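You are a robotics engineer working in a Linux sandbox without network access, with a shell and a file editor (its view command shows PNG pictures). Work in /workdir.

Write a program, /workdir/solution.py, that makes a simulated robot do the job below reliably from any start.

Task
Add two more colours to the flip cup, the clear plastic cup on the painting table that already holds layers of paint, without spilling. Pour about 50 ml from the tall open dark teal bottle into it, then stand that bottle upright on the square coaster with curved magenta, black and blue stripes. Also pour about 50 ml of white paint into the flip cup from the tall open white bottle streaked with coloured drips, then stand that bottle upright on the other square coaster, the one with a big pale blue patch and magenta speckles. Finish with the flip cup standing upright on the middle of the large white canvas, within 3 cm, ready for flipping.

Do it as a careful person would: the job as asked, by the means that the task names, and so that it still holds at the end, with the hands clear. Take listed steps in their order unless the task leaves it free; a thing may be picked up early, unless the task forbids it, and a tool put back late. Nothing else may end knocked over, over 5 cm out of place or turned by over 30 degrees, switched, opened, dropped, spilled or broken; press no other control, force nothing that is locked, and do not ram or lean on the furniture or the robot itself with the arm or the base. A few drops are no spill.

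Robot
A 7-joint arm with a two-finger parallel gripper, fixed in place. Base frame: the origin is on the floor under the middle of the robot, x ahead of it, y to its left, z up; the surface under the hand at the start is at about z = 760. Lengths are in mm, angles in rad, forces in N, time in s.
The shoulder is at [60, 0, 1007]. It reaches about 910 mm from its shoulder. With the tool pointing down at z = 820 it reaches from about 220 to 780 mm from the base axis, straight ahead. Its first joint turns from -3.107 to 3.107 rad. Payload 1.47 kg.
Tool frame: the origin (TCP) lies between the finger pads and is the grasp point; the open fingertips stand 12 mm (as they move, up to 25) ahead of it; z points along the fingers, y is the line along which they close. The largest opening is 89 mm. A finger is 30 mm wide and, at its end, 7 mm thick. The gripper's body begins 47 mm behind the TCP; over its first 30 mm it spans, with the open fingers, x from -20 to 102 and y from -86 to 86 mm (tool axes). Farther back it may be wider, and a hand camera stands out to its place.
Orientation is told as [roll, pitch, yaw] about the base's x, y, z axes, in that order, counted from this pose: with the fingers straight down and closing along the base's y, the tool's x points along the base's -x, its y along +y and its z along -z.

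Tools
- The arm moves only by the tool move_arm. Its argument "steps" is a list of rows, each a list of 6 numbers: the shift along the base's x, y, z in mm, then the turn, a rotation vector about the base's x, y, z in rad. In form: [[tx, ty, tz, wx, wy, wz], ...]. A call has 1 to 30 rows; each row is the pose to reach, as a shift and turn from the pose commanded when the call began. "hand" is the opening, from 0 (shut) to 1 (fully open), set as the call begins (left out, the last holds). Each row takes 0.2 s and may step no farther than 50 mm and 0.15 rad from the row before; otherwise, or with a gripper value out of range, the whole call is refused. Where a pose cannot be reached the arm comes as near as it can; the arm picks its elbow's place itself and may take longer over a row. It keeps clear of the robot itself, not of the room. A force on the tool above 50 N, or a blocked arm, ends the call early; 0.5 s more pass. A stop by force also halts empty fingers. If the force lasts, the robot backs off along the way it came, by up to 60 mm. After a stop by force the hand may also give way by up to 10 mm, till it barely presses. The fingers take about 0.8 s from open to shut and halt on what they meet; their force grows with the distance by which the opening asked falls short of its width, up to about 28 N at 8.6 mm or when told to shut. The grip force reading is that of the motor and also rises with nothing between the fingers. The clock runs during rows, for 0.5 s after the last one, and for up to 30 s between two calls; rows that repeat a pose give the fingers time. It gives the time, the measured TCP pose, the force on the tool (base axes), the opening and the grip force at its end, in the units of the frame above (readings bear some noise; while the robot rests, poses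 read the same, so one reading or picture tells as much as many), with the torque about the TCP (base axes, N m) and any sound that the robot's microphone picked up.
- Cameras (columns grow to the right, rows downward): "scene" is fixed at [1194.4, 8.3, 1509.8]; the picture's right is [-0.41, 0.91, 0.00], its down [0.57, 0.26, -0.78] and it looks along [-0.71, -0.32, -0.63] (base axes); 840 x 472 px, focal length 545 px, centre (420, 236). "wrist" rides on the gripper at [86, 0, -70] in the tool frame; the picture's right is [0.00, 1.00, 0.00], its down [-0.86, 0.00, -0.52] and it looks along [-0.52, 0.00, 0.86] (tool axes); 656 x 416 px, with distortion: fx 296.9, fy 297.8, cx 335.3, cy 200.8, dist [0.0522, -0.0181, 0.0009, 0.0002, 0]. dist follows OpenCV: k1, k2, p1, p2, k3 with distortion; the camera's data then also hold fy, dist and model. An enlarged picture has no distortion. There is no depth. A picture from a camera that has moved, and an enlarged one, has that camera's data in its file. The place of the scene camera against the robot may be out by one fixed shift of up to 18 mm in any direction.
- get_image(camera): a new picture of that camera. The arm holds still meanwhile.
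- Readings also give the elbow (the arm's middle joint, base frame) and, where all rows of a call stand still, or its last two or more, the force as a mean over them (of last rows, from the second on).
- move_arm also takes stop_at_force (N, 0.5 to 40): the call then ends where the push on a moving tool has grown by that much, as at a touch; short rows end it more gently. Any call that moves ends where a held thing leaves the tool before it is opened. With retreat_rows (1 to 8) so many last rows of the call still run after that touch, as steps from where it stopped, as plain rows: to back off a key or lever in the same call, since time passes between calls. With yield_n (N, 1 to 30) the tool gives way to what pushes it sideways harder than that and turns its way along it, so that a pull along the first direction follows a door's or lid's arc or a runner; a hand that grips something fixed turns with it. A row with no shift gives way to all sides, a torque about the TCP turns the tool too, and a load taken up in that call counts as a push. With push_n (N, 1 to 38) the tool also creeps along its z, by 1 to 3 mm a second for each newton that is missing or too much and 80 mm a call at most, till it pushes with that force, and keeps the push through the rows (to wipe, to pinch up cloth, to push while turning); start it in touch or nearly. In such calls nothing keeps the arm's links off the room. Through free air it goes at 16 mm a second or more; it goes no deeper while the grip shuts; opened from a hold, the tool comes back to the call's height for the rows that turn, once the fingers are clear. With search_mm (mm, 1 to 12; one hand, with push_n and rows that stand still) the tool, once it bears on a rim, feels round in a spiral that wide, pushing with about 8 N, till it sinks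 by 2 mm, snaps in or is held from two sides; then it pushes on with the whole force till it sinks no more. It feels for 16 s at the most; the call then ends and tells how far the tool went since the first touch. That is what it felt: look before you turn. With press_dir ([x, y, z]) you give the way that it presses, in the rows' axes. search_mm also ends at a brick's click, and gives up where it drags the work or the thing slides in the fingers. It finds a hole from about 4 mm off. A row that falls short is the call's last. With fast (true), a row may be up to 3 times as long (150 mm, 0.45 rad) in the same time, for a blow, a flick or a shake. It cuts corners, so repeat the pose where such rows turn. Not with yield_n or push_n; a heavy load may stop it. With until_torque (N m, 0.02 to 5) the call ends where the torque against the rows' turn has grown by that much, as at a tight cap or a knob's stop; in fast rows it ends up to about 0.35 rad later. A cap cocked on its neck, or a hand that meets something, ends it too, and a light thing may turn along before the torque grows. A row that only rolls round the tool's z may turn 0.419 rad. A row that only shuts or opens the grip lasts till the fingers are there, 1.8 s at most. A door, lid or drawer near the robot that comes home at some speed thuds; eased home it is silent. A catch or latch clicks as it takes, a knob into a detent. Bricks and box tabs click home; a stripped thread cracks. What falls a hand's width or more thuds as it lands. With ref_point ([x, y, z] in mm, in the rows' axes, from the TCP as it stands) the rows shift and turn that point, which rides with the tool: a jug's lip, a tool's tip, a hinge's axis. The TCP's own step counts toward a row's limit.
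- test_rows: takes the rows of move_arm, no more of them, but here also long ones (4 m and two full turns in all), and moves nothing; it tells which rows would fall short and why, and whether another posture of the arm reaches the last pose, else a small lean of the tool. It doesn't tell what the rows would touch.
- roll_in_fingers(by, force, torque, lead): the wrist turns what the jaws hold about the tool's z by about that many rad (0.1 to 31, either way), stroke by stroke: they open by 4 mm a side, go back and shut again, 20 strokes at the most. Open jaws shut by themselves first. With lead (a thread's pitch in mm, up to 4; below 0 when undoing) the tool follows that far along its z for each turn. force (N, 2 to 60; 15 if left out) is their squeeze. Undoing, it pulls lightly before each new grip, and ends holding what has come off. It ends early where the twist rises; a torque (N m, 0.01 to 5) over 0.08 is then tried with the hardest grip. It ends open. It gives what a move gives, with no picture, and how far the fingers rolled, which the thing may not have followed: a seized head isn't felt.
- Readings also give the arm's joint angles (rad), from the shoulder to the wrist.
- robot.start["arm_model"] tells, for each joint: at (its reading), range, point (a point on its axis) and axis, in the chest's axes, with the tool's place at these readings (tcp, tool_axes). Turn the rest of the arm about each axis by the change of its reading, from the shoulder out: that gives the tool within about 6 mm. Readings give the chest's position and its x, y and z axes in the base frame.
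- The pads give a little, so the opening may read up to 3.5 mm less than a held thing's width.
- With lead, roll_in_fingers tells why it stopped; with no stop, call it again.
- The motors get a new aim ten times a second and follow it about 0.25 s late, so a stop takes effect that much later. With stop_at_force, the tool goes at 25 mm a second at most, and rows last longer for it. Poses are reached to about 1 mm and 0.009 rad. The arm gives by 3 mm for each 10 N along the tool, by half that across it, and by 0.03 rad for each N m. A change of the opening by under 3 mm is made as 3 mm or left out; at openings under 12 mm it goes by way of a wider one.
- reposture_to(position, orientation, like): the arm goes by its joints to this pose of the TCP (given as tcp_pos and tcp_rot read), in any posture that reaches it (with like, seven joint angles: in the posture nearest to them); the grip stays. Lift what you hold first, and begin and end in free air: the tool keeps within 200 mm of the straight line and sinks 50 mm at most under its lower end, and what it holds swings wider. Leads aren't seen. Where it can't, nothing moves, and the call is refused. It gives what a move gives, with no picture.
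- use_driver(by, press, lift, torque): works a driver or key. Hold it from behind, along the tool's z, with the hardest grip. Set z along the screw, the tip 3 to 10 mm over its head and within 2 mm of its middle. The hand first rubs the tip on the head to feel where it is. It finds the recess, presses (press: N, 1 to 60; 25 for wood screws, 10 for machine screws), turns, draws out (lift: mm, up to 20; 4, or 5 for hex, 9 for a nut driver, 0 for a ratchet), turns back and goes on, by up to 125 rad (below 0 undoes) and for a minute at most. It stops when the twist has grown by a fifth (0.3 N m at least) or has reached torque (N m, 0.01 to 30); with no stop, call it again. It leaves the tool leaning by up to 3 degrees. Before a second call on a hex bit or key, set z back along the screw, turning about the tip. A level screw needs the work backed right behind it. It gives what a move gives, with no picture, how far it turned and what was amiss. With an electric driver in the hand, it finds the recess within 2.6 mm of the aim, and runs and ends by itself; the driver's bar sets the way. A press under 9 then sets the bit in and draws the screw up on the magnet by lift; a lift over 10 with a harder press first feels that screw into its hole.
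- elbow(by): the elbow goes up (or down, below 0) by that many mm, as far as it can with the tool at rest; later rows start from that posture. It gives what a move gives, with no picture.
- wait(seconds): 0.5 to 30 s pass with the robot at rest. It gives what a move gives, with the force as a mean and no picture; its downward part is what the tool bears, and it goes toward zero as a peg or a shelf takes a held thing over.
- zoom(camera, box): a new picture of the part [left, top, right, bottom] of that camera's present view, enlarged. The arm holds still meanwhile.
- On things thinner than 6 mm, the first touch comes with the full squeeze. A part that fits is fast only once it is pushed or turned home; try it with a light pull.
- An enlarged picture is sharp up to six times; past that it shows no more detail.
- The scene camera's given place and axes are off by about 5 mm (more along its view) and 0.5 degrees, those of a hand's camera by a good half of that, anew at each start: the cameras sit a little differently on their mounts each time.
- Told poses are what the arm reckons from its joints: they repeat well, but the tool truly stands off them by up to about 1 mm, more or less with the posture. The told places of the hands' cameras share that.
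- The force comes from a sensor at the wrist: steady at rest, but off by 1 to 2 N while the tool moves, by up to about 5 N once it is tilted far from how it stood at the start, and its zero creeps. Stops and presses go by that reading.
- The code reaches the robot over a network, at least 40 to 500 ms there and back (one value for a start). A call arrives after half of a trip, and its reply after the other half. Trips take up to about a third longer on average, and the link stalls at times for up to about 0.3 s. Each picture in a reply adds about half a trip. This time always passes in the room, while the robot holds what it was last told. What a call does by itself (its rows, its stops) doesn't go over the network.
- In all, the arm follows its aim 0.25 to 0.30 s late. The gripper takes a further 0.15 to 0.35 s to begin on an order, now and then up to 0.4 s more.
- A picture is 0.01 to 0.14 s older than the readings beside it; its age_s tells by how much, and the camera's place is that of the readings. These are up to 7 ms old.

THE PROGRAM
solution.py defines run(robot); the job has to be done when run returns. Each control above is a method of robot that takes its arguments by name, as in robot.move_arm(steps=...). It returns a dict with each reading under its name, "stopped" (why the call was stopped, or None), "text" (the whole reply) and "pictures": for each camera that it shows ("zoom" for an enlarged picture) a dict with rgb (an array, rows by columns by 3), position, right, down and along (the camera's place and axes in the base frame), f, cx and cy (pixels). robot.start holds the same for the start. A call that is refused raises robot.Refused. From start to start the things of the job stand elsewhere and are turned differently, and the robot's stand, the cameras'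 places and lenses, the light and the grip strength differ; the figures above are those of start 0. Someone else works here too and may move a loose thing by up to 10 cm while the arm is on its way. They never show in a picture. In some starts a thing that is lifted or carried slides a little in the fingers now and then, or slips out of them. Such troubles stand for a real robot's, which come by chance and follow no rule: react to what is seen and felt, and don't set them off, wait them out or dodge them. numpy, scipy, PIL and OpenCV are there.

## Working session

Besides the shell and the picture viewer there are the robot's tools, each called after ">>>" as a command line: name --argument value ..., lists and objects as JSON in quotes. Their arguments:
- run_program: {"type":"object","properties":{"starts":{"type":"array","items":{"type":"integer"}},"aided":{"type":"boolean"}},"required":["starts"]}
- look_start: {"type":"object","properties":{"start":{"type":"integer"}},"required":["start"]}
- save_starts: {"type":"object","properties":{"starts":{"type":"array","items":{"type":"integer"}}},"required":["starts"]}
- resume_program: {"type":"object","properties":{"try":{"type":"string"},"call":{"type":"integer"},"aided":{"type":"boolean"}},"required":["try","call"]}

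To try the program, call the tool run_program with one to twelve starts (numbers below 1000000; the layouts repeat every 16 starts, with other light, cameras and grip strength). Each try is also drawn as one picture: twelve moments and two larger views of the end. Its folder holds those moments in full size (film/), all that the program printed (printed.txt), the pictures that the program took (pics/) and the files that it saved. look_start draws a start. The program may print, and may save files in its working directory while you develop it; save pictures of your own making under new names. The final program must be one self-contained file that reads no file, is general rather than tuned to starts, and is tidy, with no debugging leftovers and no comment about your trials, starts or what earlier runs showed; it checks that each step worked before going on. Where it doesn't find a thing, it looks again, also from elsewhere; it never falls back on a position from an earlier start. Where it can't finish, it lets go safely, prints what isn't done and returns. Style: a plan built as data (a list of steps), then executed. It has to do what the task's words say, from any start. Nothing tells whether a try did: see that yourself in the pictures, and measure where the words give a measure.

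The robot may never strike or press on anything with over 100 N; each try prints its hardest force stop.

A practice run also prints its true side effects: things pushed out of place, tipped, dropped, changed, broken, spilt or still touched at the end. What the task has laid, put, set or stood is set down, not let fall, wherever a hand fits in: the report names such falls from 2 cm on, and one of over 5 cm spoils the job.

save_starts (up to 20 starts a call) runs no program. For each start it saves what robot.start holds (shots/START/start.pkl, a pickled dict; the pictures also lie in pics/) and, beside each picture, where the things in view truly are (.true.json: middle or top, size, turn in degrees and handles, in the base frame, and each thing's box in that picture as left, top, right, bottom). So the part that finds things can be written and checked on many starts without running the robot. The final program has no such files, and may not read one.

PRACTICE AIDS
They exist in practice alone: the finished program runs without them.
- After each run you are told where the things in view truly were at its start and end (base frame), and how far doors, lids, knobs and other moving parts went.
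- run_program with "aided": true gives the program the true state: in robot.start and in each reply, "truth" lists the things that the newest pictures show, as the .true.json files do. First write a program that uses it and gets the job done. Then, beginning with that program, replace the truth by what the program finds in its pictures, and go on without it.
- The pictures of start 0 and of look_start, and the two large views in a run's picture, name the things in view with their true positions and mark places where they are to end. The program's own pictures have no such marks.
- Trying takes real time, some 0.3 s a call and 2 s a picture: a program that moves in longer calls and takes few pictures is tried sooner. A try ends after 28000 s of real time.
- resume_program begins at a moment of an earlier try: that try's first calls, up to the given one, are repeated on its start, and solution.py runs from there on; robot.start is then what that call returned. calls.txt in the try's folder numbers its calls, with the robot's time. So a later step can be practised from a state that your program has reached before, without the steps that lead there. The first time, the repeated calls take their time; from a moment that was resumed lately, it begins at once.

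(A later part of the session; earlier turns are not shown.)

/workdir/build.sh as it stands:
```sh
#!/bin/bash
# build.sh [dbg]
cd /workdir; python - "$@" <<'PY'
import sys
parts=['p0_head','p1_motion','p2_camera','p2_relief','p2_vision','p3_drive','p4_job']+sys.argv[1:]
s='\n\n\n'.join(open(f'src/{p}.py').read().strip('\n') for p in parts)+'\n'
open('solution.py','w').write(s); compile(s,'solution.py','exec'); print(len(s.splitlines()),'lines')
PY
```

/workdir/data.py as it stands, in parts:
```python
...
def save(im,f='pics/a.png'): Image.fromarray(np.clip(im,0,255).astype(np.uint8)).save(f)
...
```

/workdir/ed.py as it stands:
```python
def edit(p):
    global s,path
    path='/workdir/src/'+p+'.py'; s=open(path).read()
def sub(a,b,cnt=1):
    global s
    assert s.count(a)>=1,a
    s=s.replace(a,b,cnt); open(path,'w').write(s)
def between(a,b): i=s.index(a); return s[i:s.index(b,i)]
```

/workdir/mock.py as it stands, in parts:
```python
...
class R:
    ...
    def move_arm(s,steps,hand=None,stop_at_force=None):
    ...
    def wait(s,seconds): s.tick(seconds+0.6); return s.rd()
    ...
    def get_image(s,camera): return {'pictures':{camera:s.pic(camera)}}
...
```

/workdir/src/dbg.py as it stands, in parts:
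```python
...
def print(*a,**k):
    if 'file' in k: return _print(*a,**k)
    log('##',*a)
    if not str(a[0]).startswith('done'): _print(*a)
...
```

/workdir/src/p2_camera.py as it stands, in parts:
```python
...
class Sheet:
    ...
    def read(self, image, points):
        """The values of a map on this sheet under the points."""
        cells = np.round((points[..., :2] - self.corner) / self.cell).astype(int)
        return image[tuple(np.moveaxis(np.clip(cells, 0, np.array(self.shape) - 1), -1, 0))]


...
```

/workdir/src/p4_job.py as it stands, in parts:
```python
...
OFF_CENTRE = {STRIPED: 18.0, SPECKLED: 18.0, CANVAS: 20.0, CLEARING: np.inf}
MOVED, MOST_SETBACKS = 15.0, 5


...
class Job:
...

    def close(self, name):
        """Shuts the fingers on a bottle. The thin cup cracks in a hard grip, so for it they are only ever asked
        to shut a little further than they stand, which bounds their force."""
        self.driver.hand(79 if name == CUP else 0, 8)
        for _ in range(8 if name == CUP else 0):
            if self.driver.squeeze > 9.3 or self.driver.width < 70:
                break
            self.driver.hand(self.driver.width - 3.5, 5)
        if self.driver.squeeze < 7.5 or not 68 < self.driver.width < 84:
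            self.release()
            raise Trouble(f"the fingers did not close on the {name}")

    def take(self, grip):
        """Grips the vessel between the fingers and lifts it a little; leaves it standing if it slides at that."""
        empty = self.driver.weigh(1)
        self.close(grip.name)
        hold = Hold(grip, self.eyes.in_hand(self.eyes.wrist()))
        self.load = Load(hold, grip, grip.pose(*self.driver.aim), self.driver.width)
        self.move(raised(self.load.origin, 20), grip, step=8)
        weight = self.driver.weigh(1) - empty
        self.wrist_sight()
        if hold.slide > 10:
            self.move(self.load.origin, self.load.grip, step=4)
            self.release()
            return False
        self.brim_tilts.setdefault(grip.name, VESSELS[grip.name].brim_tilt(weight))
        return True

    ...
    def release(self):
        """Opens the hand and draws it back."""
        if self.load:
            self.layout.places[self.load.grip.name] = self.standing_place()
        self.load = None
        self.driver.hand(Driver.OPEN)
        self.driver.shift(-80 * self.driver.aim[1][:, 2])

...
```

```bash
cd /workdir; sed -n '74,120p' runs/020_start81/calls.txt | tr '\n' ';'; echo; ls runs/020_start81/film; sed -n '72,82p;272,290p' runs/016_start81/calls.txt | tr '\n' ';'; grep -n "class Grip" -A42 src/p1_motion.py
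```

```text
74 124.5 s wait;75 125.3 s move_arm;76 127.0 s wait;77 129.7 s move_arm;78 131.3 s move_arm;79 133.3 s move_arm;80 135.0 s move_arm;81 136.7 s move_arm;82 138.3 s wait;83 140.2 s move_arm;84 142.6 s move_arm;85 143.5 s move_arm;86 145.2 s wait;87 147.8 s move_arm;88 149.9 s move_arm;89 151.6 s move_arm;90 154.0 s move_arm;91 155.6 s move_arm;92 157.6 s move_arm;93 159.3 s move_arm;94 160.9 s move_arm;95 163.0 s move_arm;96 164.7 s move_arm;97 166.3 s wait;98 168.2 s move_arm;99 170.7 s move_arm;100 171.7 s move_arm;101 173.4 s wait;102 176.0 s move_arm;103 177.7 s move_arm;104 179.4 s move_arm;105 182.2 s move_arm;106 183.9 s move_arm;107 185.5 s wait;108 187.4 s move_arm;109 190.0 s move_arm;
00_123s.png
01_130s.png
02_130s.png
03_137s.png
04_145s.png
05_154s.png
06_154s.png
07_163s.png
08_172s.png
09_182s.png
10_182s.png
11_190s.png
72 119.2 s get_image;73 122.8 s move_arm;74 124.5 s wait;75 126.5 s move_arm;76 128.2 s move_arm;77 130.2 s move_arm;78 132.1 s move_arm;79 132.2 s get_image;80 134.1 s move_arm;81 135.8 s wait;82 135.9 s get_image;272 564.3 s get_image;273 568.5 s move_arm;274 568.6 s get_image;275 572.8 s move_arm;276 572.9 s get_image;277 576.9 s move_arm;278 577.0 s get_image;279 581.5 s move_arm;280 583.1 s wait;281 585.2 s move_arm;282 587.7 s move_arm;283 590.1 s move_arm;284 592.0 s move_arm;285 594.0 s move_arm;286 594.2 s get_image;287 596.1 s move_arm;288 597.8 s wait;289 597.9 s get_image;290 598.7 s get_image;61:class Grip:
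62-    """The tool's place and axes in the frame of a vessel."""
63-    name: str
64-    offset: np.ndarray
65-    axes: np.ndarray
66-
67-    @classmethod
68-    def usual(cls, name):
69-        vessel = VESSELS[name]
70-        return cls(name, np.array([-vessel.grip_short, 0.0, vessel.grip_height]), pitched(0.47))
71-
72-    def tool(self, pose):
73-        axes = pose_axes(pose)
74-        return pose[..., :3] + axes @ self.offset, axes @ self.axes
75-
76-    def pose(self, position, axes):
77-        """The pose of a nearly upright vessel for a pose of the tool."""
78-        frame = axes @ self.axes.T
79-        facing = bearing(frame[:, 0])
80-        return np.array([*(position - frame @ self.offset), facing, *turn_vector(turn(-facing * UP) @ frame)[:2]])
81-
82-    def backed_off(self, pose, distance=80.0):
83-        """The pose moved backwards along the fingers."""
84-        out = np.array(pose, float)
85-        out[..., :3] -= distance * self.tool(pose)[1][..., 2]
86-        return out
87-
88-
89-class Arm:
90-    """Kinematics and body of the arm, for many postures at once."""
91-
92-    HAND = np.array([(0, y * s, z, r) for s in (-1, 1) for y, z, r in
93-                     ((44, 2, 11), (46, -20, 12), (58, -42, 12), (72, -64, 14), (20, -70, 30), (14, -110, 37))]
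94-                    + [(x, 44 * s, 6, 9) for s in (-1, 1) for x in (-10, 10)]
95-                    + [(92, 0, -76, 21), (60, 0, -100, 14), (-42, 0, -96, 25), (0, 0, -150, 48)], float)
96-
97-    def __init__(self, start):
98-        model, chest = start["arm_model"], np.array(start["chest position"])
99-        self.zero, self.limits = np.array(model["at"]), np.array(model["range"])
100-        self.points, self.tcp = np.array(model["point"]) + chest, np.array(model["tcp"]) + chest
101-        self.axes = np.array([np.array(a) / np.linalg.norm(a) for a in model["axis"]])
102-        self.tool_axes = Rotation.from_matrix(np.array(model["tool_axes"]).T).as_matrix()
103-        self.cross = np.array([np.cross(np.eye(3), a) for a in self.axes])
```

View /workdir/runs/020_start81/film.png

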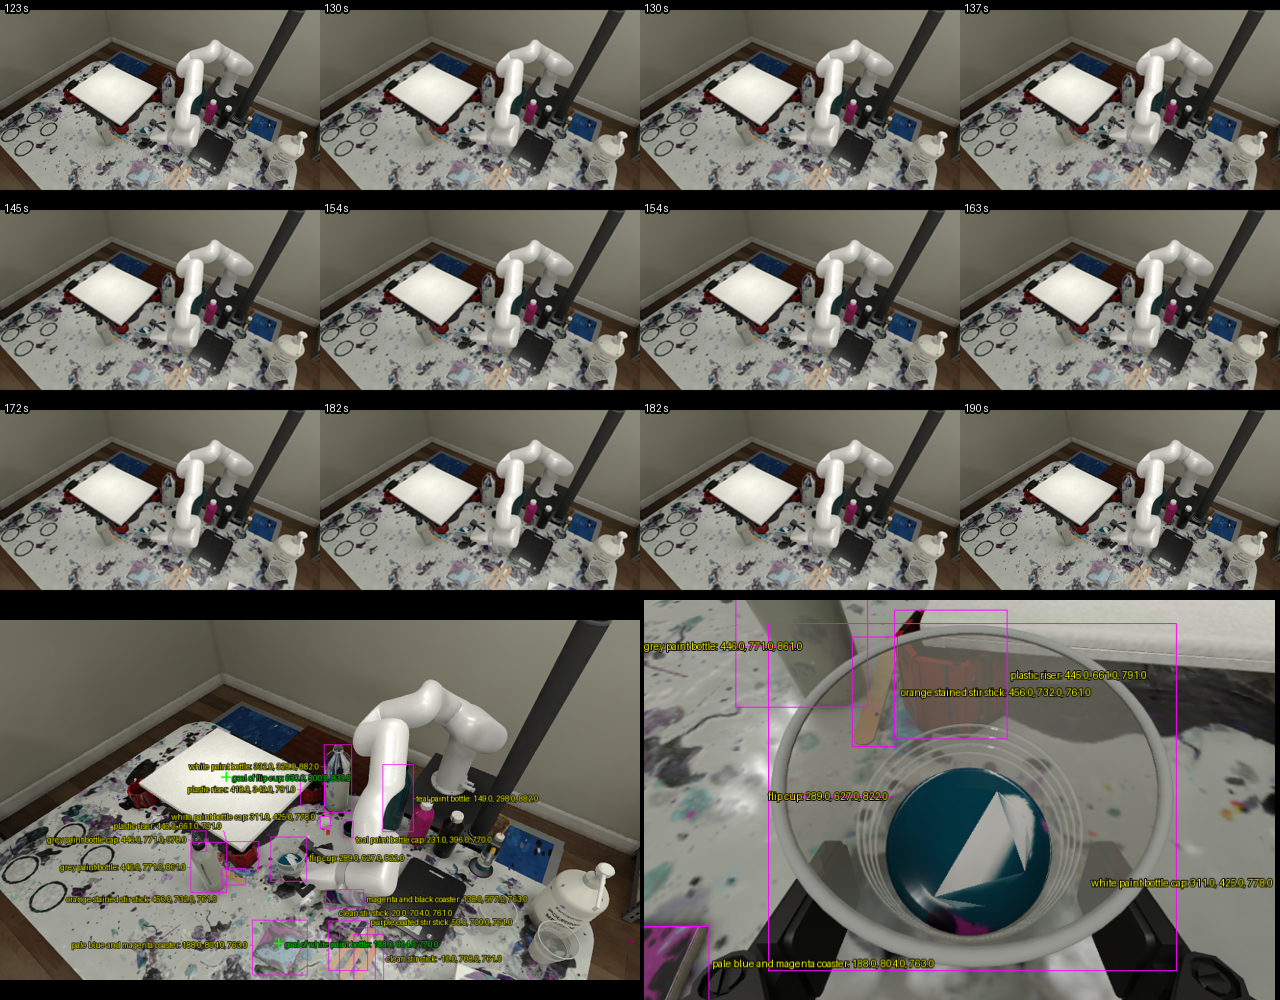

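```bash
cd /workdir; cat > solution.py <<'EOF'
import numpy as np
def run(robot):
    d=np.array([13.,2,0]); d/=np.linalg.norm(d)
    def show(t,r): print(t,'t%.1f w%.1f %.1fN'%(r['clock'],r['gripper_width'],r['grasp_force']),r['wrist_force'],r['tcp_pos'],r['stopped'],repr(r['text'].split('clock')[0]))
    def hand(w,n=5):
        r=robot.move_arm(steps=[[0]*6]*n,hand=w/89); show('ask %.1f'%w,r); return r
    r=hand(79,8)
    for _ in range(4):
        r=hand(r['gripper_width']-3.5)
    for _ in range(3): show('wait',robot.wait(seconds=.5))
    hand(89); robot.move_arm(steps=[[-20*k*d[0],-20*k*d[1],10*k,0,0,0] for k in (1,2,3)])
    for w in (79,75.4,75,72.1,71.4,69.4,68.4,67.4,66.4,65.4,62.4,59.4,56.4):
        r=robot.move_arm(steps=[[0]*6]*5,hand=w/89); print('free %.1f t%.1f w%.1f %.1fN'%(w,r['clock'],r['gripper_width'],r['grasp_force']),end=' | ')
EOF
```

```text
(no output)
```

>>> resume_program --try "020_start81" --call 86

```text
start 81: the program ran to its end; ended at 186 s after 23 calls; force stops 0; side effects: none; picture: runs/021_start81/film.png
truly, at the start (base frame, mm): teal paint bottle middle [149.0, 298.0, 882.0], turned -78.0 degrees; flip cup middle [280.0, 626.0, 822.0], turned 161.0 degrees; magenta and black coaster middle [138.0, 577.0, 763.0], turned -152.0 degrees; white paint bottle middle [332.0, 329.0, 882.0], turned 180.0 degrees; pale blue and magenta coaster middle [188.0, 804.0, 763.0], turned -172.0 degrees; large canvas face top [650.0, 500.0, 839.0], turned 180.0 degrees; magenta paint bottle cap middle [50.0, 310.0, 925.0], turned 180.0 degrees
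truly, at the end (base frame, mm): teal paint bottle middle [149.0, 298.0, 882.0], turned -78.0 degrees; flip cup middle [287.0, 627.0, 822.0], turned 160.0 degrees; magenta and black coaster middle [138.0, 577.0, 763.0], turned -152.0 degrees; white paint bottle middle [332.0, 329.0, 882.0], turned 180.0 degrees; pale blue and magenta coaster middle [188.0, 804.0, 763.0], turned -172.0 degrees; large canvas face top [650.0, 500.0, 839.0], turned 180.0 degrees; purple coated stir stick middle [50.0, 700.0, 761.0], turned -94.0 degrees; clean stir stick middle [20.0, 704.0, 761.0], turned -91.0 degrees; white paint bottle cap middle [311.0, 425.0, 778.0], turned 135.0 degrees; teal paint bottle cap middle [231.0, 396.0, 770.0], turned 180.0 degrees; plastic riser middle [445.0, 661.0, 791.0], turned 180.0 degrees; clean stir stick middle [-10.0, 708.0, 761.0], turned -88.0 degrees; grey paint bottle middle [446.0, 771.0, 861.0], turned 180.0 degrees; orange stained stir stick middle [456.0, 732.0, 761.0], turned -175.0 degrees; kitchen scale middle [-55.0, 490.0, 769.0], turned 180.0 degrees; grey paint bottle cap middle [446.0, 771.0, 978.0], turned 180.0 degrees
ask 79.0 t147.8 w78.9 0.1N [-1.5, 0.3, 1.4] [267.9, 624.3, 828.8] None ''
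ask 75.4 t149.9 w78.5 0.1N [-1.6, 0.0, 1.3] [267.7, 624.5, 828.1] stopped in row 5: the held thing left the tool; the commanded pose is now the measured one ''
ask 75.0 t151.6 w75.6 1.0N [-1.8, 0.4, 0.9] [267.7, 624.7, 828.1] None ''
ask 72.1 t154.2 w72.9 2.1N [-1.6, 0.9, 1.4] [267.6, 624.6, 828.2] stopped in row 5: the held thing left the tool; the commanded pose is now the measured one ''
ask 69.4 t156.6 w71.3 5.5N [-1.4, 0.2, 1.4] [267.7, 624.6, 828.3] None ''
wait t157.7 w71.0 5.2N [-1.7, 0.2, 1.4] [267.7, 624.6, 828.3] None ''
wait t158.8 w71.0 5.9N [-1.5, 0.1, 1.2] [267.7, 624.6, 828.3] None ''
wait t160.0 w71.0 5.4N [-1.5, 0.1, 1.2] [267.7, 624.6, 828.3] None ''
ask 89.0 t162.4 w88.8 0.2N [-1.5, 0.1, 1.5] [267.7, 624.6, 828.3] None ''
free 79.0 t165.9 w78.9 0.1N | free 75.4 t167.6 w74.9 0.0N | free 75.0 t169.2 w74.9 0.1N | free 72.1 t170.9 w71.9 0.1N | free 71.4 t172.6 w71.9 0.0N | free 69.4 t174.2 w68.6 0.0N | free 68.4 t175.9 w68.6 0.1N | free 67.4 t177.6 w68.6 0.0N | free 66.4 t179.2 w66.0 0.1N | free 65.4 t180.9 w66.0 0.0N | free 62.4 t182.5 w62.0 0.2N | free 59.4 t184.2 w58.7 0.0N | free 56.4 t185.8 w56.1 0.1N |
```

```bash
cd /workdir; cat > solution.py <<'EOF'
import numpy as np
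def run(robot):
    d=np.array([13.,2,0]); d/=np.linalg.norm(d); side=np.array([-d[1],d[0],0]); rng=np.random.default_rng(1)
    def hand(w,n=6):
        r=robot.move_arm(steps=[[0]*6]*n,hand=w/89)
        if w<85: print('%.1f: %.1f %.1fN%s%s'%(w,r['gripper_width'],r['grasp_force'],' STOP' if r['stopped'] else '',' CRACK' if 'crack' in r['text'] else ''),end=' | ')
        return r
    def cup():
        r=robot.get_image(camera='wrist'); t=[t for t in r['truth'] if t['name']=='flip cup'][0]; return np.array(t['centre'],float)
    r=robot.wait(seconds=.5)
    for k,short in enumerate((14,12,16,14,10,17,14,12,16,14,16,14)):
        c=cup(); goal=c-short*d+side*rng.uniform(-2,2); goal[2]=828.3
        r=robot.move_arm(steps=[[*(goal-r['tcp_pos']),0,0,0]]*2); print('short',short,'f%.1f'%(r['wrist_force']@d),end=' > ')
        if k<8: r=hand(72)
        else: r=hand(79); r=hand(r['gripper_width']-3.5,5)
        for _ in range(4):
            if r['grasp_force']>8.5 or r['gripper_width']<70: break
            r=hand(r['gripper_width']-3.5,5)
        print('moved %.1f'%((cup()-c)@d),end=' ')
        if k in (0,3,6):
            r=robot.move_arm(steps=[[0,0,z,0,0,0] for z in (3,9,15,15,15,15,9,3,0)]); print('lifted',r['gripper_width'],r['grasp_force'],r['stopped'],end='')
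        r=hand(89,3); print()
EOF
```

```text
(no output)
```

>>> resume_program --try "016_start81" --call 74 --aided true

```text
start 81: the program ran to its end; ended at 224 s after 76 calls; force stops 0; side effects: none; picture: runs/022_start81/film.png
truly, at the start (base frame, mm): teal paint bottle middle [149.0, 298.0, 882.0], turned -78.0 degrees; flip cup middle [280.0, 626.0, 822.0], turned 161.0 degrees; magenta and black coaster middle [138.0, 577.0, 763.0], turned -152.0 degrees; white paint bottle middle [332.0, 329.0, 882.0], turned 180.0 degrees; pale blue and magenta coaster middle [188.0, 804.0, 763.0], turned -172.0 degrees; large canvas face top [650.0, 500.0, 839.0], turned 180.0 degrees; magenta paint bottle cap middle [50.0, 310.0, 925.0], turned 180.0 degrees
truly, at the end (base frame, mm): teal paint bottle middle [149.0, 298.0, 882.0], turned -78.0 degrees; flip cup middle [307.0, 629.0, 822.0], turned 160.0 degrees; magenta and black coaster middle [138.0, 577.0, 763.0], turned -152.0 degrees; white paint bottle middle [332.0, 329.0, 882.0], turned 180.0 degrees; pale blue and magenta coaster middle [188.0, 804.0, 763.0], turned -172.0 degrees; large canvas face top [650.0, 500.0, 839.0], turned 180.0 degrees; plastic riser middle [445.0, 661.0, 791.0], turned 180.0 degrees; orange stained stir stick middle [456.0, 732.0, 761.0], turned -175.0 degrees; white paint bottle cap middle [311.0, 425.0, 778.0], turned 135.0 degrees; grey paint bottle middle [446.0, 771.0, 861.0], turned 180.0 degrees; grey paint bottle cap middle [446.0, 771.0, 978.0], turned 180.0 degrees; purple coated stir stick middle [50.0, 700.0, 761.0], turned -94.0 degrees; clean stir stick middle [20.0, 704.0, 761.0], turned -91.0 degrees; plastic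 riser middle [418.0, 342.0, 791.0], turned 180.0 degrees; clean stir stick middle [-10.0, 708.0, 761.0], turned -88.0 degrees; kitchen scale middle [-55.0, 490.0, 769.0], turned 180.0 degrees
short 14 f-2.4 > 72.0: 74.2 10.0N | moved 1.0 lifted 74.2 9.3 None
short 12 f-2.3 > 72.0: 74.2 9.5N | moved 3.1 
short 16 f-1.8 > 72.0: 74.2 9.5N | moved 0.8 
short 14 f-2.7 > 72.0: 73.9 10.1N | moved 1.3 lifted 73.9 9.8 None
short 10 f-2.5 > 72.0: 73.9 9.5N | moved 5.9 
short 17 f-1.6 > 72.0: 73.9 9.5N | moved -0.2 
short 14 f-2.0 > 72.0: 73.6 8.9N | moved 2.1 lifted 73.6 8.5 None
short 12 f-2.4 > 72.0: 73.6 9.5N | moved 3.0 
short 16 f-1.5 > 79.0: 78.5 0.1N | 75.0: 75.6 3.0N | 72.1: 73.9 7.4N | 70.4: 72.9 10.6N | moved 1.1 
short 14 f-2.3 > 79.0: 78.9 0.2N | 75.4: 75.6 3.6N | 72.1: 73.6 8.4N | 70.1: 72.9 10.9N | moved 1.7 
short 16 f-1.6 > 79.0: 78.5 0.4N | 75.0: 75.6 2.8N | 72.1: 73.6 7.3N | 70.1: 72.3 11.5N | moved 1.1 
short 14 f-1.9 > 79.0: 78.9 0.2N | 75.4: 75.6 1.9N | 72.1: 73.9 7.2N | 70.4: 72.9 11.3N | moved 1.1
```

```bash
cd /workdir; cat > /tmp/e3.py <<'EOF'
exec(open('/workdir/ed.py').read())
edit('p4_job')
sub(between("    def close(self, name):","    def take(self, grip):"),
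'''    def close(self, name):
        """Shuts the fingers and tells whether they hold the vessel; only gently on the thin cup, which could crack."""
        self.driver.hand(CUP_OPENING if name == CUP else 0, 8)
        if name == CUP and 4.5 < self.driver.squeeze < 8.3:
            self.driver.hand(self.driver.width - 3.2)
        return self.driver.squeeze > 7 and 68 < self.driver.width < 84

''')
sub('''        """Grips the vessel between the fingers and lifts it a little; leaves it standing if it slides at that."""''',
'''        """Grips the vessel between the fingers and lifts it a little; leaves it standing if it is not held well."""''')
sub('''        self.close(grip.name)
''','''        if not self.close(grip.name):
            self.release()
            return False
''')
sub("MOVED, MOST_SETBACKS = 15.0, 5\n","MOVED, CUP_OPENING, MOST_SETBACKS = 15.0, 72.0, 5\n")
EOF
python /tmp/e3.py; ./build.sh dbg; timeout 400 python mock.py runs/013_start50 "Coaster.follow=lambda s,x:None;Canvas.follow=lambda s,x:None;Hold.measure=lambda s,v:s.grip" 2>&1 | tail -3; grep -c "## done" /tmp/mock/log.txt; grep -E "closed|failed" /tmp/mock/log.txt; ./build.sh; awk 'length>122' solution.py | wc -l; python -m pyflakes solution.py 2>&1 | head; grep -n "open(\|pickle\|truth\|log(" solution.py | grep -v np.log; rm -rf src_023; cp -r src src_023
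```

```text
1894 lines
the flip cup has gained 50 ml from the white bottle
poured {'teal ': 50, 'white': 50} clock 432.4999999999934
{'teal bottle': np.float64(50.099870423825344), 'white bottle': np.float64(49.96905466091087), 'flip cup': 0} {'teal bottle': array([ 83.62, 529.26, 767.  ]), 'white bottle': array([151.87, 828.01, 767.  ]), 'flip cup': array([595.24, 498.97, 837.6 ])} 432.4999999999934
13
 113.5 p031 closed 78 28 [0, 0, -4.5]
 264.8 p072 closed 78 28 [0, 0, -4.5]
 390.8 p110 closed 74.17222222222225 7.5611111111110665 [0, 0, -4.5]
1822 lines
0
python3.13: No module named pyflakes
```

>>> run_program --starts '[84,85,86,87,88,89,90,91,92,97]' --aided false

```text
start 84: the program ran to its end; ended at 712 s after 333 calls; force stops 0; side effects: none; picture: runs/023_start84/film.png
truly, at the start (base frame, mm): teal paint bottle middle [164.0, 283.0, 882.0], turned -76.0 degrees; flip cup middle [145.0, 621.0, 822.0], turned 161.0 degrees; magenta and black coaster middle [117.0, 463.0, 763.0], turned 157.0 degrees; white paint bottle middle [332.0, 329.0, 882.0], turned 180.0 degrees; pale blue and magenta coaster middle [311.0, 689.0, 763.0], turned -70.0 degrees; large canvas face top [650.0, 500.0, 839.0], turned 180.0 degrees; magenta paint bottle cap middle [50.0, 310.0, 925.0], turned 180.0 degrees
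truly, at the end (base frame, mm): teal paint bottle middle [117.0, 464.0, 889.0], turned -30.0 degrees; flip cup middle [649.0, 501.0, 901.0], turned 162.0 degrees; magenta and black coaster middle [117.0, 463.0, 763.0], turned 157.0 degrees; white paint bottle middle [313.0, 690.0, 889.0], turned -160.0 degrees; pale blue and magenta coaster middle [311.0, 689.0, 763.0], turned -70.0 degrees; large canvas face top [650.0, 500.0, 839.0], turned 180.0 degrees; large canvas middle [650.0, 500.0, 830.0], turned 180.0 degrees; plastic riser middle [418.0, 342.0, 791.0], turned 180.0 degrees
truly, parts that move: torch gas knob turns from 0 (shut) to 120 (open) degrees: 0 at the start, 0 to 0 on the way, 0 at the end; torch igniter slides from 0 (shut) to 6 (open) mm: -0 at the start, -0 to -0 on the way, -0 at the end; kitchen scale tare button slides from 0 (shut) to 2 (open) mm: -0 at the start, -0 to -0 on the way, -0 at the end
done: survey
done: make room
done: pick flip cup
done: stand flip cup -> clear spot
done: pick teal bottle
the flip cup has gained 47 ml from the teal bottle
done: pour 50 ml from teal bottle -> flip cup
done: stand teal bottle -> striped coaster
done: pick white bottle
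the flip cup has gained 46 ml from the white bottle
done: pour 50 ml from white bottle -> flip cup
done: stand white bottle -> speckled coaster
done: pick flip cup
done: stand flip cup -> canvas
done: inspect teal bottle -> striped coaster
done: inspect white bottle -> speckled coaster
done: inspect flip cup -> canvas

start 85: the program ran to its end; ended at 824 s after 413 calls; force stops 0; side effects: none; picture: runs/023_start85/film.png
truly, at the start (base frame, mm): teal paint bottle middle [184.0, 309.0, 882.0], turned 180.0 degrees; flip cup middle [78.0, 541.0, 822.0], turned -74.0 degrees; magenta and black coaster middle [61.0, 414.0, 763.0], turned -80.0 degrees; white paint bottle middle [282.0, 329.0, 882.0], turned 180.0 degrees; pale blue and magenta coaster middle [103.0, 816.0, 763.0], turned -79.0 degrees; large canvas face top [600.0, 500.0, 839.0], turned 180.0 degrees; black paint bottle cap middle [-85.0, 305.0, 925.0], turned 180.0 degrees; magenta paint bottle cap middle [0.0, 310.0, 925.0], turned 180.0 degrees; torch gas knob middle [-200.0, 291.0, 909.0], turned to 0.0 degrees (shut 0.0, open 120.0); torch igniter middle [-200.0, 265.0, 883.0], slid to -0.0 (shut 0.0, open 6.0); black paint bottle middle [-85.0, 305.0, 845.0], turned 180.0 degrees; butane torch middle [-200.0, 317.0, 831.0], turned 180.0 degrees; magenta paint bottle middle [0.0, 310.0, 845.0], turned 180.0 degrees; mixing cup middle [-265.0, 455.0, 808.0], turned 180.0 degrees; kitchen scale middle [-105.0, 490.0, 769.0], turned 180.0 degrees; kitchen scale tare button middle [-160.0, 576.0, 779.0], slid to -0.0 (shut 0.0, open 2.0)
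truly, at the end (base frame, mm): teal paint bottle middle [62.0, 413.0, 889.0], turned 87.0 degrees; flip cup middle [595.0, 501.0, 901.0], turned -151.0 degrees; magenta and black coaster middle [61.0, 414.0, 763.0], turned -80.0 degrees; white paint bottle middle [104.0, 814.0, 889.0], turned 169.0 degrees; pale blue and magenta coaster middle [103.0, 816.0, 763.0], turned -79.0 degrees; large canvas face top [600.0, 500.0, 839.0], turned 180.0 degrees; large canvas middle [600.0, 500.0, 830.0], turned 180.0 degrees; plastic riser middle [368.0, 342.0, 791.0], turned 180.0 degrees
truly, parts that move: torch gas knob turns from 0 (shut) to 120 (open) degrees: 0 at the start, 0 to 0 on the way, 0 at the end; torch igniter slides from 0 (shut) to 6 (open) mm: -0 at the start, -0 to -0 on the way, -0 at the end; kitchen scale tare button slides from 0 (shut) to 2 (open) mm: -0 at the start, -0 to -0 on the way, -0 at the end; pouring medium pump slides from 0 (shut) to 13 (open) mm: -0 at the start, -0 to -0 on the way, -0 at the end; turntable platter turns from 0 (shut) to 360 (open) degrees: 0 at the start, 0 to 0 on the way, 0 at the end
done: survey
done: make room
done: pick flip cup
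done: stand flip cup -> clear spot
done: pick teal bottle
the flip cup has gained 44 ml from the teal bottle
done: pour 50 ml from teal bottle -> flip cup
done: stand teal bottle -> striped coaster
done: pick white bottle
the flip cup has gained 58 ml from the white bottle
done: pour 50 ml from white bottle -> flip cup
done: stand white bottle -> speckled coaster
done: pick flip cup
failed: stand flip cup -> canvas: the flip cup stands 22 mm off the middle of the canvas
done: survey
done: make room
done: pick flip cup
done: stand flip cup -> canvas
done: inspect teal bottle -> striped coaster
done: inspect white bottle -> speckled coaster
done: inspect flip cup -> canvas

start 86: the program ran to its end; ended at 567 s after 282 calls; force stops 0; side effects: none; picture: runs/023_start86/film.png
truly, at the start (base frame, mm): teal paint bottle middle [96.0, 297.0, 882.0], turned -24.0 degrees; flip cup middle [214.0, 530.0, 822.0], turned 35.0 degrees; magenta and black coaster middle [60.0, 488.0, 763.0], turned -168.0 degrees; white paint bottle middle [282.0, 329.0, 882.0], turned 180.0 degrees; pale blue and magenta coaster middle [79.0, 694.0, 763.0], turned 72.0 degrees; large canvas face top [600.0, 500.0, 839.0], turned 180.0 degrees; plastic riser middle [368.0, 342.0, 791.0], turned 180.0 degrees; magenta paint bottle cap middle [0.0, 310.0, 925.0], turned 180.0 degrees; white paint bottle cap middle [261.0, 425.0, 778.0], turned 135.0 degrees
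truly, at the end (base frame, mm): teal paint bottle middle [61.0, 489.0, 889.0], turned -71.0 degrees; flip cup middle [598.0, 500.0, 901.0], turned 2.0 degrees; magenta and black coaster middle [60.0, 488.0, 763.0], turned -168.0 degrees; white paint bottle middle [82.0, 691.0, 889.0], turned -167.0 degrees; pale blue and magenta coaster middle [79.0, 694.0, 763.0], turned 72.0 degrees; large canvas middle [600.0, 500.0, 830.0], turned 180.0 degrees; plastic riser middle [368.0, 342.0, 791.0], turned 180.0 degrees
truly, parts that move: torch gas knob turns from 0 (shut) to 120 (open) degrees: 0 at the start, 0 to 0 on the way, 0 at the end; torch igniter slides from 0 (shut) to 6 (open) mm: -0 at the start, -0 to -0 on the way, -0 at the end; kitchen scale tare button slides from 0 (shut) to 2 (open) mm: -0 at the start, -0 to -0 on the way, -0 at the end; turntable platter turns from 0 (shut) to 360 (open) degrees: 0 at the start, 0 to 0 on the way, 0 at the end; pouring medium pump slides from 0 (shut) to 13 (open) mm: -0 at the start, -0 to -0 on the way, -0 at the end
done: survey
done: make room
done: pick teal bottle
the flip cup has gained 54 ml from the teal bottle
done: pour 50 ml from teal bottle -> flip cup
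done: stand teal bottle -> striped coaster
done: pick white bottle
the flip cup has gained 54 ml from the white bottle
done: pour 50 ml from white bottle -> flip cup
done: stand white bottle -> speckled coaster
done: pick flip cup
done: stand flip cup -> canvas
done: inspect teal bottle -> striped coaster
done: inspect white bottle -> speckled coaster
done: inspect flip cup -> canvas

start 87: the program ran to its end; ended at 780 s after 381 calls; force stops 0; side effects: none; picture: runs/023_start87/film.png
truly, at the start (base frame, mm): teal paint bottle middle [91.0, 314.0, 882.0], turned -15.0 degrees; flip cup middle [291.0, 531.0, 822.0], turned 21.0 degrees; magenta and black coaster middle [80.0, 500.0, 763.0], turned 180.0 degrees; white paint bottle middle [282.0, 329.0, 882.0], turned 180.0 degrees; pale blue and magenta coaster middle [136.0, 667.0, 763.0], turned 35.0 degrees; large canvas face top [600.0, 500.0, 839.0], turned 180.0 degrees; plastic riser middle [368.0, 342.0, 791.0], turned 180.0 degrees
truly, at the end (base frame, mm): teal paint bottle middle [77.0, 502.0, 889.0], turned -66.0 degrees; flip cup middle [597.0, 502.0, 901.0], turned 18.0 degrees; magenta and black coaster middle [80.0, 500.0, 763.0], turned 180.0 degrees; white paint bottle middle [143.0, 664.0, 889.0], turned -165.0 degrees; pale blue and magenta coaster middle [136.0, 667.0, 763.0], turned 35.0 degrees; large canvas middle [600.0, 500.0, 830.0], turned 180.0 degrees; plastic riser middle [368.0, 342.0, 791.0], turned 180.0 degrees
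truly, parts that move: torch gas knob turns from 0 (shut) to 120 (open) degrees: 0 at the start, 0 to 0 on the way, 0 at the end; torch igniter slides from 0 (shut) to 6 (open) mm: -0 at the start, -0 to -0 on the way, -0 at the end; pouring medium pump slides from 0 (shut) to 13 (open) mm: -0 at the start, -0 to -0 on the way, -0 at the end; kitchen scale tare button slides from 0 (shut) to 2 (open) mm: -0 at the start, -0 to -0 on the way, -0 at the end; turntable platter turns from 0 (shut) to 360 (open) degrees: 0 at the start, 0 to 0 on the way, 0 at the end
done: survey
done: make room
done: pick teal bottle
the flip cup has gained 44 ml from the teal bottle
done: pour 50 ml from teal bottle -> flip cup
done: stand teal bottle -> striped coaster
done: pick white bottle
the flip cup has gained 44 ml from the white bottle
done: pour 50 ml from white bottle -> flip cup
failed: stand white bottle -> speckled coaster: the white bottle stands 97 mm off the middle of the speckled coaster
done: survey
done: make room
done: pick white bottle
done: stand white bottle -> speckled coaster
done: pick flip cup
done: stand flip cup -> canvas
done: inspect teal bottle -> striped coaster
done: inspect white bottle -> speckled coaster
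done: inspect flip cup -> canvas

start 88: the program ran to its end; ended at 507 s after 271 calls; force stops 0; side effects: none; picture: runs/023_start88/film.png
truly, at the start (base frame, mm): teal paint bottle middle [242.0, -144.0, 882.0], turned -139.0 degrees; flip cup middle [610.0, -107.0, 822.0], turned -97.0 degrees; magenta and black coaster middle [484.0, -217.0, 763.0], turned 12.0 degrees; white paint bottle middle [279.0, -281.0, 882.0], turned 90.0 degrees; pale blue and magenta coaster middle [856.0, -284.0, 763.0], turned -151.0 degrees; large canvas face top [450.0, -600.0, 839.0], turned 90.0 degrees; magenta paint bottle cap middle [260.0, 0.0, 925.0], turned 90.0 degrees; black paint bottle cap middle [255.0, 85.0, 925.0], turned 90.0 degrees; torch gas knob middle [241.0, 200.0, 909.0], turned to 0.0 degrees (shut 0.0, open 120.0); magenta paint bottle middle [260.0, 0.0, 845.0], turned 90.0 degrees; black paint bottle middle [255.0, 85.0, 845.0], turned 90.0 degrees; torch igniter middle [215.0, 200.0, 883.0], slid to -0.0 (shut 0.0, open 6.0); butane torch middle [267.0, 200.0, 831.0], turned 90.0 degrees; kitchen scale middle [440.0, 105.0, 769.0], turned 90.0 degrees; pouring medium pump middle [311.0, 400.0, 1004.0], slid to -0.0 (shut 0.0, open 13.0); kitchen scale tare button middle [526.0, 160.0, 779.0], slid to -0.0 (shut 0.0, open 2.0)
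truly, at the end (base frame, mm): teal paint bottle middle [485.0, -214.0, 889.0], turned -75.0 degrees; flip cup middle [454.0, -599.0, 901.0], turned -124.0 degrees; magenta and black coaster middle [484.0, -217.0, 763.0], turned 12.0 degrees; white paint bottle middle [856.0, -284.0, 889.0], turned 168.0 degrees; pale blue and magenta coaster middle [856.0, -284.0, 763.0], turned -151.0 degrees; large canvas middle [450.0, -600.0, 830.0], turned 90.0 degrees; plastic riser middle [292.0, -368.0, 791.0], turned 90.0 degrees
truly, parts that move: torch gas knob turns from 0 (shut) to 120 (open) degrees: 0 at the start, 0 to 0 on the way, 0 at the end; torch igniter slides from 0 (shut) to 6 (open) mm: -0 at the start, -0 to -0 on the way, -0 at the end; pouring medium pump slides from 0 (shut) to 13 (open) mm: -0 at the start, -0 to -0 on the way, -0 at the end; kitchen scale tare button slides from 0 (shut) to 2 (open) mm: -0 at the start, -0 to -0 on the way, -0 at the end; turntable platter turns from 0 (shut) to 360 (open) degrees: 0 at the start, 0 to 0 on the way, 0 at the end
done: survey
done: make room
done: pick teal bottle
the flip cup has gained 44 ml from the teal bottle
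done: pour 50 ml from teal bottle -> flip cup
done: stand teal bottle -> striped coaster
done: pick white bottle
the flip cup has gained 46 ml from the white bottle
done: pour 50 ml from white bottle -> flip cup
done: stand white bottle -> speckled coaster
done: pick flip cup
done: stand flip cup -> canvas
done: inspect teal bottle -> striped coaster
done: inspect white bottle -> speckled coaster
done: inspect flip cup -> canvas

start 89: the program ran to its end; ended at 640 s after 316 calls; force stops 0; side effects: none; picture: runs/023_start89/film.png
truly, at the start (base frame, mm): teal paint bottle middle [126.0, 291.0, 882.0], turned 149.0 degrees; flip cup middle [239.0, 630.0, 822.0], turned -67.0 degrees; magenta and black coaster middle [70.0, 444.0, 763.0], turned 75.0 degrees; white paint bottle middle [253.0, 303.0, 882.0], turned 54.0 degrees; pale blue and magenta coaster middle [96.0, 680.0, 763.0], turned 51.0 degrees; large canvas face top [600.0, 500.0, 839.0], turned 180.0 degrees; magenta paint bottle cap middle [0.0, 310.0, 925.0], turned 180.0 degrees; black paint bottle cap middle [-85.0, 305.0, 925.0], turned 180.0 degrees; torch gas knob middle [-200.0, 291.0, 909.0], turned to 0.0 degrees (shut 0.0, open 120.0); magenta paint bottle middle [0.0, 310.0, 845.0], turned -180.0 degrees; black paint bottle middle [-85.0, 305.0, 845.0], turned -180.0 degrees; pouring medium pump middle [-400.0, 361.0, 1004.0], slid to -0.0 (shut 0.0, open 13.0); butane torch middle [-200.0, 317.0, 831.0], turned 180.0 degrees
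truly, at the end (base frame, mm): teal paint bottle middle [68.0, 443.0, 889.0], turned 91.0 degrees; flip cup middle [597.0, 506.0, 901.0], turned -76.0 degrees; magenta and black coaster middle [70.0, 444.0, 763.0], turned 76.0 degrees; white paint bottle middle [98.0, 680.0, 889.0], turned 74.0 degrees; pale blue and magenta coaster middle [96.0, 680.0, 763.0], turned 51.0 degrees; large canvas middle [600.0, 500.0, 830.0], turned 180.0 degrees; plastic riser middle [368.0, 342.0, 791.0], turned -180.0 degrees
truly, parts that move: torch gas knob turns from 0 (shut) to 120 (open) degrees: 0 at the start, 0 to 0 on the way, 0 at the end; pouring medium pump slides from 0 (shut) to 13 (open) mm: -0 at the start, -0 to -0 on the way, -0 at the end; torch igniter slides from 0 (shut) to 6 (open) mm: -0 at the start, -0 to -0 on the way, -0 at the end; kitchen scale tare button slides from 0 (shut) to 2 (open) mm: -0 at the start, -0 to -0 on the way, -0 at the end; turntable platter turns from 0 (shut) to 360 (open) degrees: 0 at the start, 0 to 0 on the way, 0 at the end
done: survey
done: make room
done: pick flip cup
done: stand flip cup -> clear spot
done: pick teal bottle
the flip cup has gained 54 ml from the teal bottle
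done: pour 50 ml from teal bottle -> flip cup
done: stand teal bottle -> striped coaster
done: pick white bottle
the flip cup has gained 50 ml from the white bottle
done: pour 50 ml from white bottle -> flip cup
done: stand white bottle -> speckled coaster
done: pick flip cup
done: stand flip cup -> canvas
done: inspect teal bottle -> striped coaster
done: inspect white bottle -> speckled coaster
done: inspect flip cup -> canvas

start 90: the program ran to its end; ended at 698 s after 283 calls; force stops 0; side effects: none; picture: runs/023_start90/film.png
truly, at the start (base frame, mm): teal paint bottle middle [24.0, 405.0, 882.0], turned -104.0 degrees; flip cup middle [200.0, 530.0, 822.0], turned 180.0 degrees; magenta and black coaster middle [45.0, 530.0, 763.0], turned -98.0 degrees; white paint bottle middle [232.0, 329.0, 882.0], turned 180.0 degrees; pale blue and magenta coaster middle [61.0, 851.0, 763.0], turned 7.0 degrees; large canvas face top [550.0, 500.0, 839.0], turned 180.0 degrees; plastic riser middle [318.0, 342.0, 791.0], turned 180.0 degrees; white paint bottle cap middle [211.0, 425.0, 778.0], turned 135.0 degrees; magenta paint bottle cap middle [-50.0, 310.0, 925.0], turned 180.0 degrees; teal paint bottle cap middle [131.0, 396.0, 770.0], turned 180.0 degrees; magenta paint bottle middle [-50.0, 310.0, 845.0], turned 180.0 degrees; large canvas middle [550.0, 500.0, 830.0], turned 180.0 degrees; grey paint bottle cap middle [346.0, 771.0, 978.0], turned 180.0 degrees; black paint bottle cap middle [-135.0, 305.0, 925.0], turned 180.0 degrees; plastic riser middle [345.0, 661.0, 791.0], turned 180.0 degrees
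truly, at the end (base frame, mm): teal paint bottle middle [46.0, 530.0, 889.0], turned -127.0 degrees; flip cup middle [547.0, 499.0, 901.0], turned 159.0 degrees; magenta and black coaster middle [45.0, 530.0, 763.0], turned -98.0 degrees; white paint bottle middle [64.0, 851.0, 889.0], turned 166.0 degrees; pale blue and magenta coaster middle [61.0, 851.0, 763.0], turned 7.0 degrees; large canvas face top [550.0, 500.0, 839.0], turned 180.0 degrees; large canvas middle [550.0, 500.0, 830.0], turned 180.0 degrees; plastic riser middle [318.0, 342.0, 791.0], turned 180.0 degrees
truly, parts that move: torch gas knob turns from 0 (shut) to 120 (open) degrees: 0 at the start, 0 to 0 on the way, 0 at the end; torch igniter slides from 0 (shut) to 6 (open) mm: -0 at the start, -0 to -0 on the way, -0 at the end; kitchen scale tare button slides from 0 (shut) to 2 (open) mm: -0 at the start, -0 to -0 on the way, -0 at the end
done: survey
done: make room
done: pick teal bottle
the flip cup has gained 45 ml from the teal bottle
done: pour 50 ml from teal bottle -> flip cup
done: stand teal bottle -> striped coaster
done: pick white bottle
the flip cup has gained 54 ml from the white bottle
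done: pour 50 ml from white bottle -> flip cup
done: stand white bottle -> speckled coaster
done: pick flip cup
done: stand flip cup -> canvas
done: inspect teal bottle -> striped coaster
done: inspect white bottle -> speckled coaster
done: inspect flip cup -> canvas

start 91: the program ran to its end; ended at 585 s after 306 calls; force stops 0; side effects: none; picture: runs/023_start91/film.png
truly, at the start (base frame, mm): teal paint bottle middle [159.0, 303.0, 882.0], turned -131.0 degrees; flip cup middle [188.0, 675.0, 822.0], turned 45.0 degrees; magenta and black coaster middle [97.0, 511.0, 763.0], turned -55.0 degrees; white paint bottle middle [282.0, 329.0, 882.0], turned 180.0 degrees; pale blue and magenta coaster middle [119.0, 846.0, 763.0], turned -49.0 degrees; large canvas face top [600.0, 500.0, 839.0], turned 180.0 degrees; black paint bottle cap middle [-85.0, 305.0, 925.0], turned 180.0 degrees; magenta paint bottle cap middle [0.0, 310.0, 925.0], turned 180.0 degrees; torch gas knob middle [-200.0, 291.0, 909.0], turned to 0.0 degrees (shut 0.0, open 120.0); torch igniter middle [-200.0, 265.0, 883.0], slid to -0.0 (shut 0.0, open 6.0); pouring medium pump middle [-400.0, 361.0, 1004.0], slid to -0.0 (shut 0.0, open 13.0); black paint bottle middle [-85.0, 305.0, 845.0], turned 180.0 degrees; magenta paint bottle middle [0.0, 310.0, 845.0], turned 180.0 degrees; butane torch middle [-200.0, 317.0, 831.0], turned 180.0 degrees; mixing cup middle [-265.0, 455.0, 808.0], turned 180.0 degrees; kitchen scale middle [-105.0, 490.0, 769.0], turned 180.0 degrees
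truly, at the end (base frame, mm): teal paint bottle middle [95.0, 514.0, 889.0], turned -96.0 degrees; flip cup middle [597.0, 501.0, 901.0], turned -4.0 degrees; magenta and black coaster middle [97.0, 511.0, 763.0], turned -55.0 degrees; white paint bottle middle [117.0, 846.0, 889.0], turned 146.0 degrees; pale blue and magenta coaster middle [119.0, 846.0, 763.0], turned -49.0 degrees; large canvas middle [600.0, 500.0, 830.0], turned 180.0 degrees; plastic riser middle [368.0, 342.0, 791.0], turned 180.0 degrees
truly, parts that move: torch gas knob turns from 0 (shut) to 120 (open) degrees: 0 at the start, 0 to 0 on the way, 0 at the end; torch igniter slides from 0 (shut) to 6 (open) mm: -0 at the start, -0 to -0 on the way, -0 at the end; pouring medium pump slides from 0 (shut) to 13 (open) mm: -0 at the start, -0 to -0 on the way, -0 at the end; kitchen scale tare button slides from 0 (shut) to 2 (open) mm: -0 at the start, -0 to -0 on the way, -0 at the end; turntable platter turns from 0 (shut) to 360 (open) degrees: 0 at the start, 0 to 0 on the way, 0 at the end
done: survey
done: make room
done: pick flip cup
done: stand flip cup -> clear spot
done: pick teal bottle
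the flip cup has gained 61 ml from the teal bottle
done: pour 50 ml from teal bottle -> flip cup
done: stand teal bottle -> striped coaster
done: pick white bottle
the flip cup has gained 48 ml from the white bottle
done: pour 50 ml from white bottle -> flip cup
done: stand white bottle -> speckled coaster
done: pick flip cup
done: stand flip cup -> canvas
done: inspect teal bottle -> striped coaster
done: inspect white bottle -> speckled coaster
done: inspect flip cup -> canvas

start 92: the program ran to its end; ended at 633 s after 295 calls; force stops 0; side effects: none; picture: runs/023_start92/film.png
truly, at the start (base frame, mm): teal paint bottle middle [173.0, 297.0, 882.0], turned -159.0 degrees; flip cup middle [199.0, 528.0, 822.0], turned 89.0 degrees; magenta and black coaster middle [54.0, 440.0, 763.0], turned -87.0 degrees; white paint bottle middle [282.0, 329.0, 882.0], turned 180.0 degrees; pale blue and magenta coaster middle [130.0, 699.0, 763.0], turned 120.0 degrees; large canvas face top [600.0, 500.0, 839.0], turned 180.0 degrees; magenta paint bottle cap middle [0.0, 310.0, 925.0], turned 180.0 degrees; black paint bottle cap middle [-85.0, 305.0, 925.0], turned 180.0 degrees; magenta paint bottle middle [0.0, 310.0, 845.0], turned 180.0 degrees; black paint bottle middle [-85.0, 305.0, 845.0], turned 180.0 degrees; torch gas knob middle [-200.0, 291.0, 909.0], turned to 0.0 degrees (shut 0.0, open 120.0)
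truly, at the end (base frame, mm): teal paint bottle middle [59.0, 438.0, 889.0], turned -140.0 degrees; flip cup middle [597.0, 503.0, 901.0], turned 64.0 degrees; magenta and black coaster middle [54.0, 440.0, 763.0], turned -87.0 degrees; white paint bottle middle [130.0, 700.0, 889.0], turned -159.0 degrees; pale blue and magenta coaster middle [130.0, 699.0, 763.0], turned 120.0 degrees; large canvas middle [600.0, 500.0, 830.0], turned 180.0 degrees; plastic riser middle [368.0, 342.0, 791.0], turned 180.0 degrees
truly, parts that move: torch gas knob turns from 0 (shut) to 120 (open) degrees: 0 at the start, 0 to 0 on the way, 0 at the end; torch igniter slides from 0 (shut) to 6 (open) mm: -0 at the start, -0 to -0 on the way, -0 at the end; pouring medium pump slides from 0 (shut) to 13 (open) mm: -0 at the start, -0 to -0 on the way, -0 at the end; kitchen scale tare button slides from 0 (shut) to 2 (open) mm: -0 at the start, -0 to -0 on the way, -0 at the end; turntable platter turns from 0 (shut) to 360 (open) degrees: 0 at the start, 0 to 0 on the way, 0 at the end
done: survey
done: make room
done: pick teal bottle
the flip cup has gained 48 ml from the teal bottle
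done: pour 50 ml from teal bottle -> flip cup
done: stand teal bottle -> striped coaster
done: pick white bottle
the flip cup has gained 44 ml from the white bottle
done: pour 50 ml from white bottle -> flip cup
done: stand white bottle -> speckled coaster
done: pick flip cup
done: stand flip cup -> canvas
done: inspect teal bottle -> striped coaster
done: inspect white bottle -> speckled coaster
done: inspect flip cup -> canvas

start 97: the program ran to its end; ended at 707 s after 337 calls; force stops 0; side effects: none; picture: runs/023_start97/film.png
truly, at the start (base frame, mm): teal paint bottle middle [149.0, 298.0, 882.0], turned -78.0 degrees; flip cup middle [280.0, 626.0, 822.0], turned 161.0 degrees; magenta and black coaster middle [138.0, 577.0, 763.0], turned -152.0 degrees; white paint bottle middle [331.0, 329.0, 882.0], turned -180.0 degrees; pale blue and magenta coaster middle [188.0, 804.0, 763.0], turned -172.0 degrees; large canvas face top [650.0, 500.0, 839.0], turned 180.0 degrees; black paint bottle cap middle [-35.0, 305.0, 925.0], turned 180.0 degrees; pouring medium pump middle [-350.0, 361.0, 1004.0], slid to -0.0 (shut 0.0, open 13.0); torch gas knob middle [-150.0, 291.0, 909.0], turned to 0.0 degrees (shut 0.0, open 120.0); magenta paint bottle cap middle [50.0, 310.0, 925.0], turned 180.0 degrees; torch igniter middle [-150.0, 265.0, 883.0], slid to -0.0 (shut 0.0, open 6.0); butane torch middle [-150.0, 317.0, 831.0], turned 180.0 degrees; black paint bottle middle [-35.0, 305.0, 845.0], turned -180.0 degrees; magenta paint bottle middle [50.0, 310.0, 845.0], turned -180.0 degrees; mixing cup middle [-215.0, 455.0, 808.0], turned 180.0 degrees; pouring medium jug middle [-350.0, 342.0, 866.0], turned 180.0 degrees
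truly, at the end (base frame, mm): teal paint bottle middle [138.0, 579.0, 889.0], turned -145.0 degrees; flip cup middle [646.0, 501.0, 901.0], turned 119.0 degrees; magenta and black coaster middle [138.0, 577.0, 763.0], turned -152.0 degrees; white paint bottle middle [182.0, 817.0, 889.0], turned 144.0 degrees; pale blue and magenta coaster middle [188.0, 804.0, 763.0], turned -172.0 degrees; large canvas face top [650.0, 500.0, 839.0], turned 180.0 degrees; large canvas middle [650.0, 500.0, 830.0], turned 180.0 degrees; plastic riser middle [418.0, 342.0, 791.0], turned 180.0 degrees
truly, parts that move: pouring medium pump slides from 0 (shut) to 13 (open) mm: -0 at the start, -0 to -0 on the way, -0 at the end; torch gas knob turns from 0 (shut) to 120 (open) degrees: 0 at the start, 0 to 0 on the way, 0 at the end; torch igniter slides from 0 (shut) to 6 (open) mm: -0 at the start, -0 to -0 on the way, -0 at the end; kitchen scale tare button slides from 0 (shut) to 2 (open) mm: -0 at the start, -0 to -0 on the way, -0 at the end; turntable platter turns from 0 (shut) to 360 (open) degrees: 0 at the start, 0 to 0 on the way, 0 at the end
done: survey
done: make room
done: pick flip cup
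done: stand flip cup -> clear spot
done: pick teal bottle
the flip cup has gained 48 ml from the teal bottle
done: pour 50 ml from teal bottle -> flip cup
done: stand teal bottle -> striped coaster
done: pick white bottle
the flip cup has gained 53 ml from the white bottle
done: pour 50 ml from white bottle -> flip cup
done: stand white bottle -> speckled coaster
done: pick flip cup
done: stand flip cup -> canvas
done: inspect teal bottle -> striped coaster
done: inspect white bottle -> speckled coaster
done: inspect flip cup -> canvas
```

```bash
cd /workdir; cp solution.py solution_023.py; python - <<'EOF'
from PIL import Image
import numpy as np
ims=[np.array(Image.open(f'runs/023_start{s}/film.png').convert('RGB'))[620:980,:640] for s in (84,85,86,87,88,89,90,91,92,97)]
ims+=[ims[0]*0]*2
Image.fromarray(np.vstack([np.hstack(ims[i:i+3]) for i in range(0,12,3)])).save('pics/f7.png')
EOF
```

```text
(no output)
```

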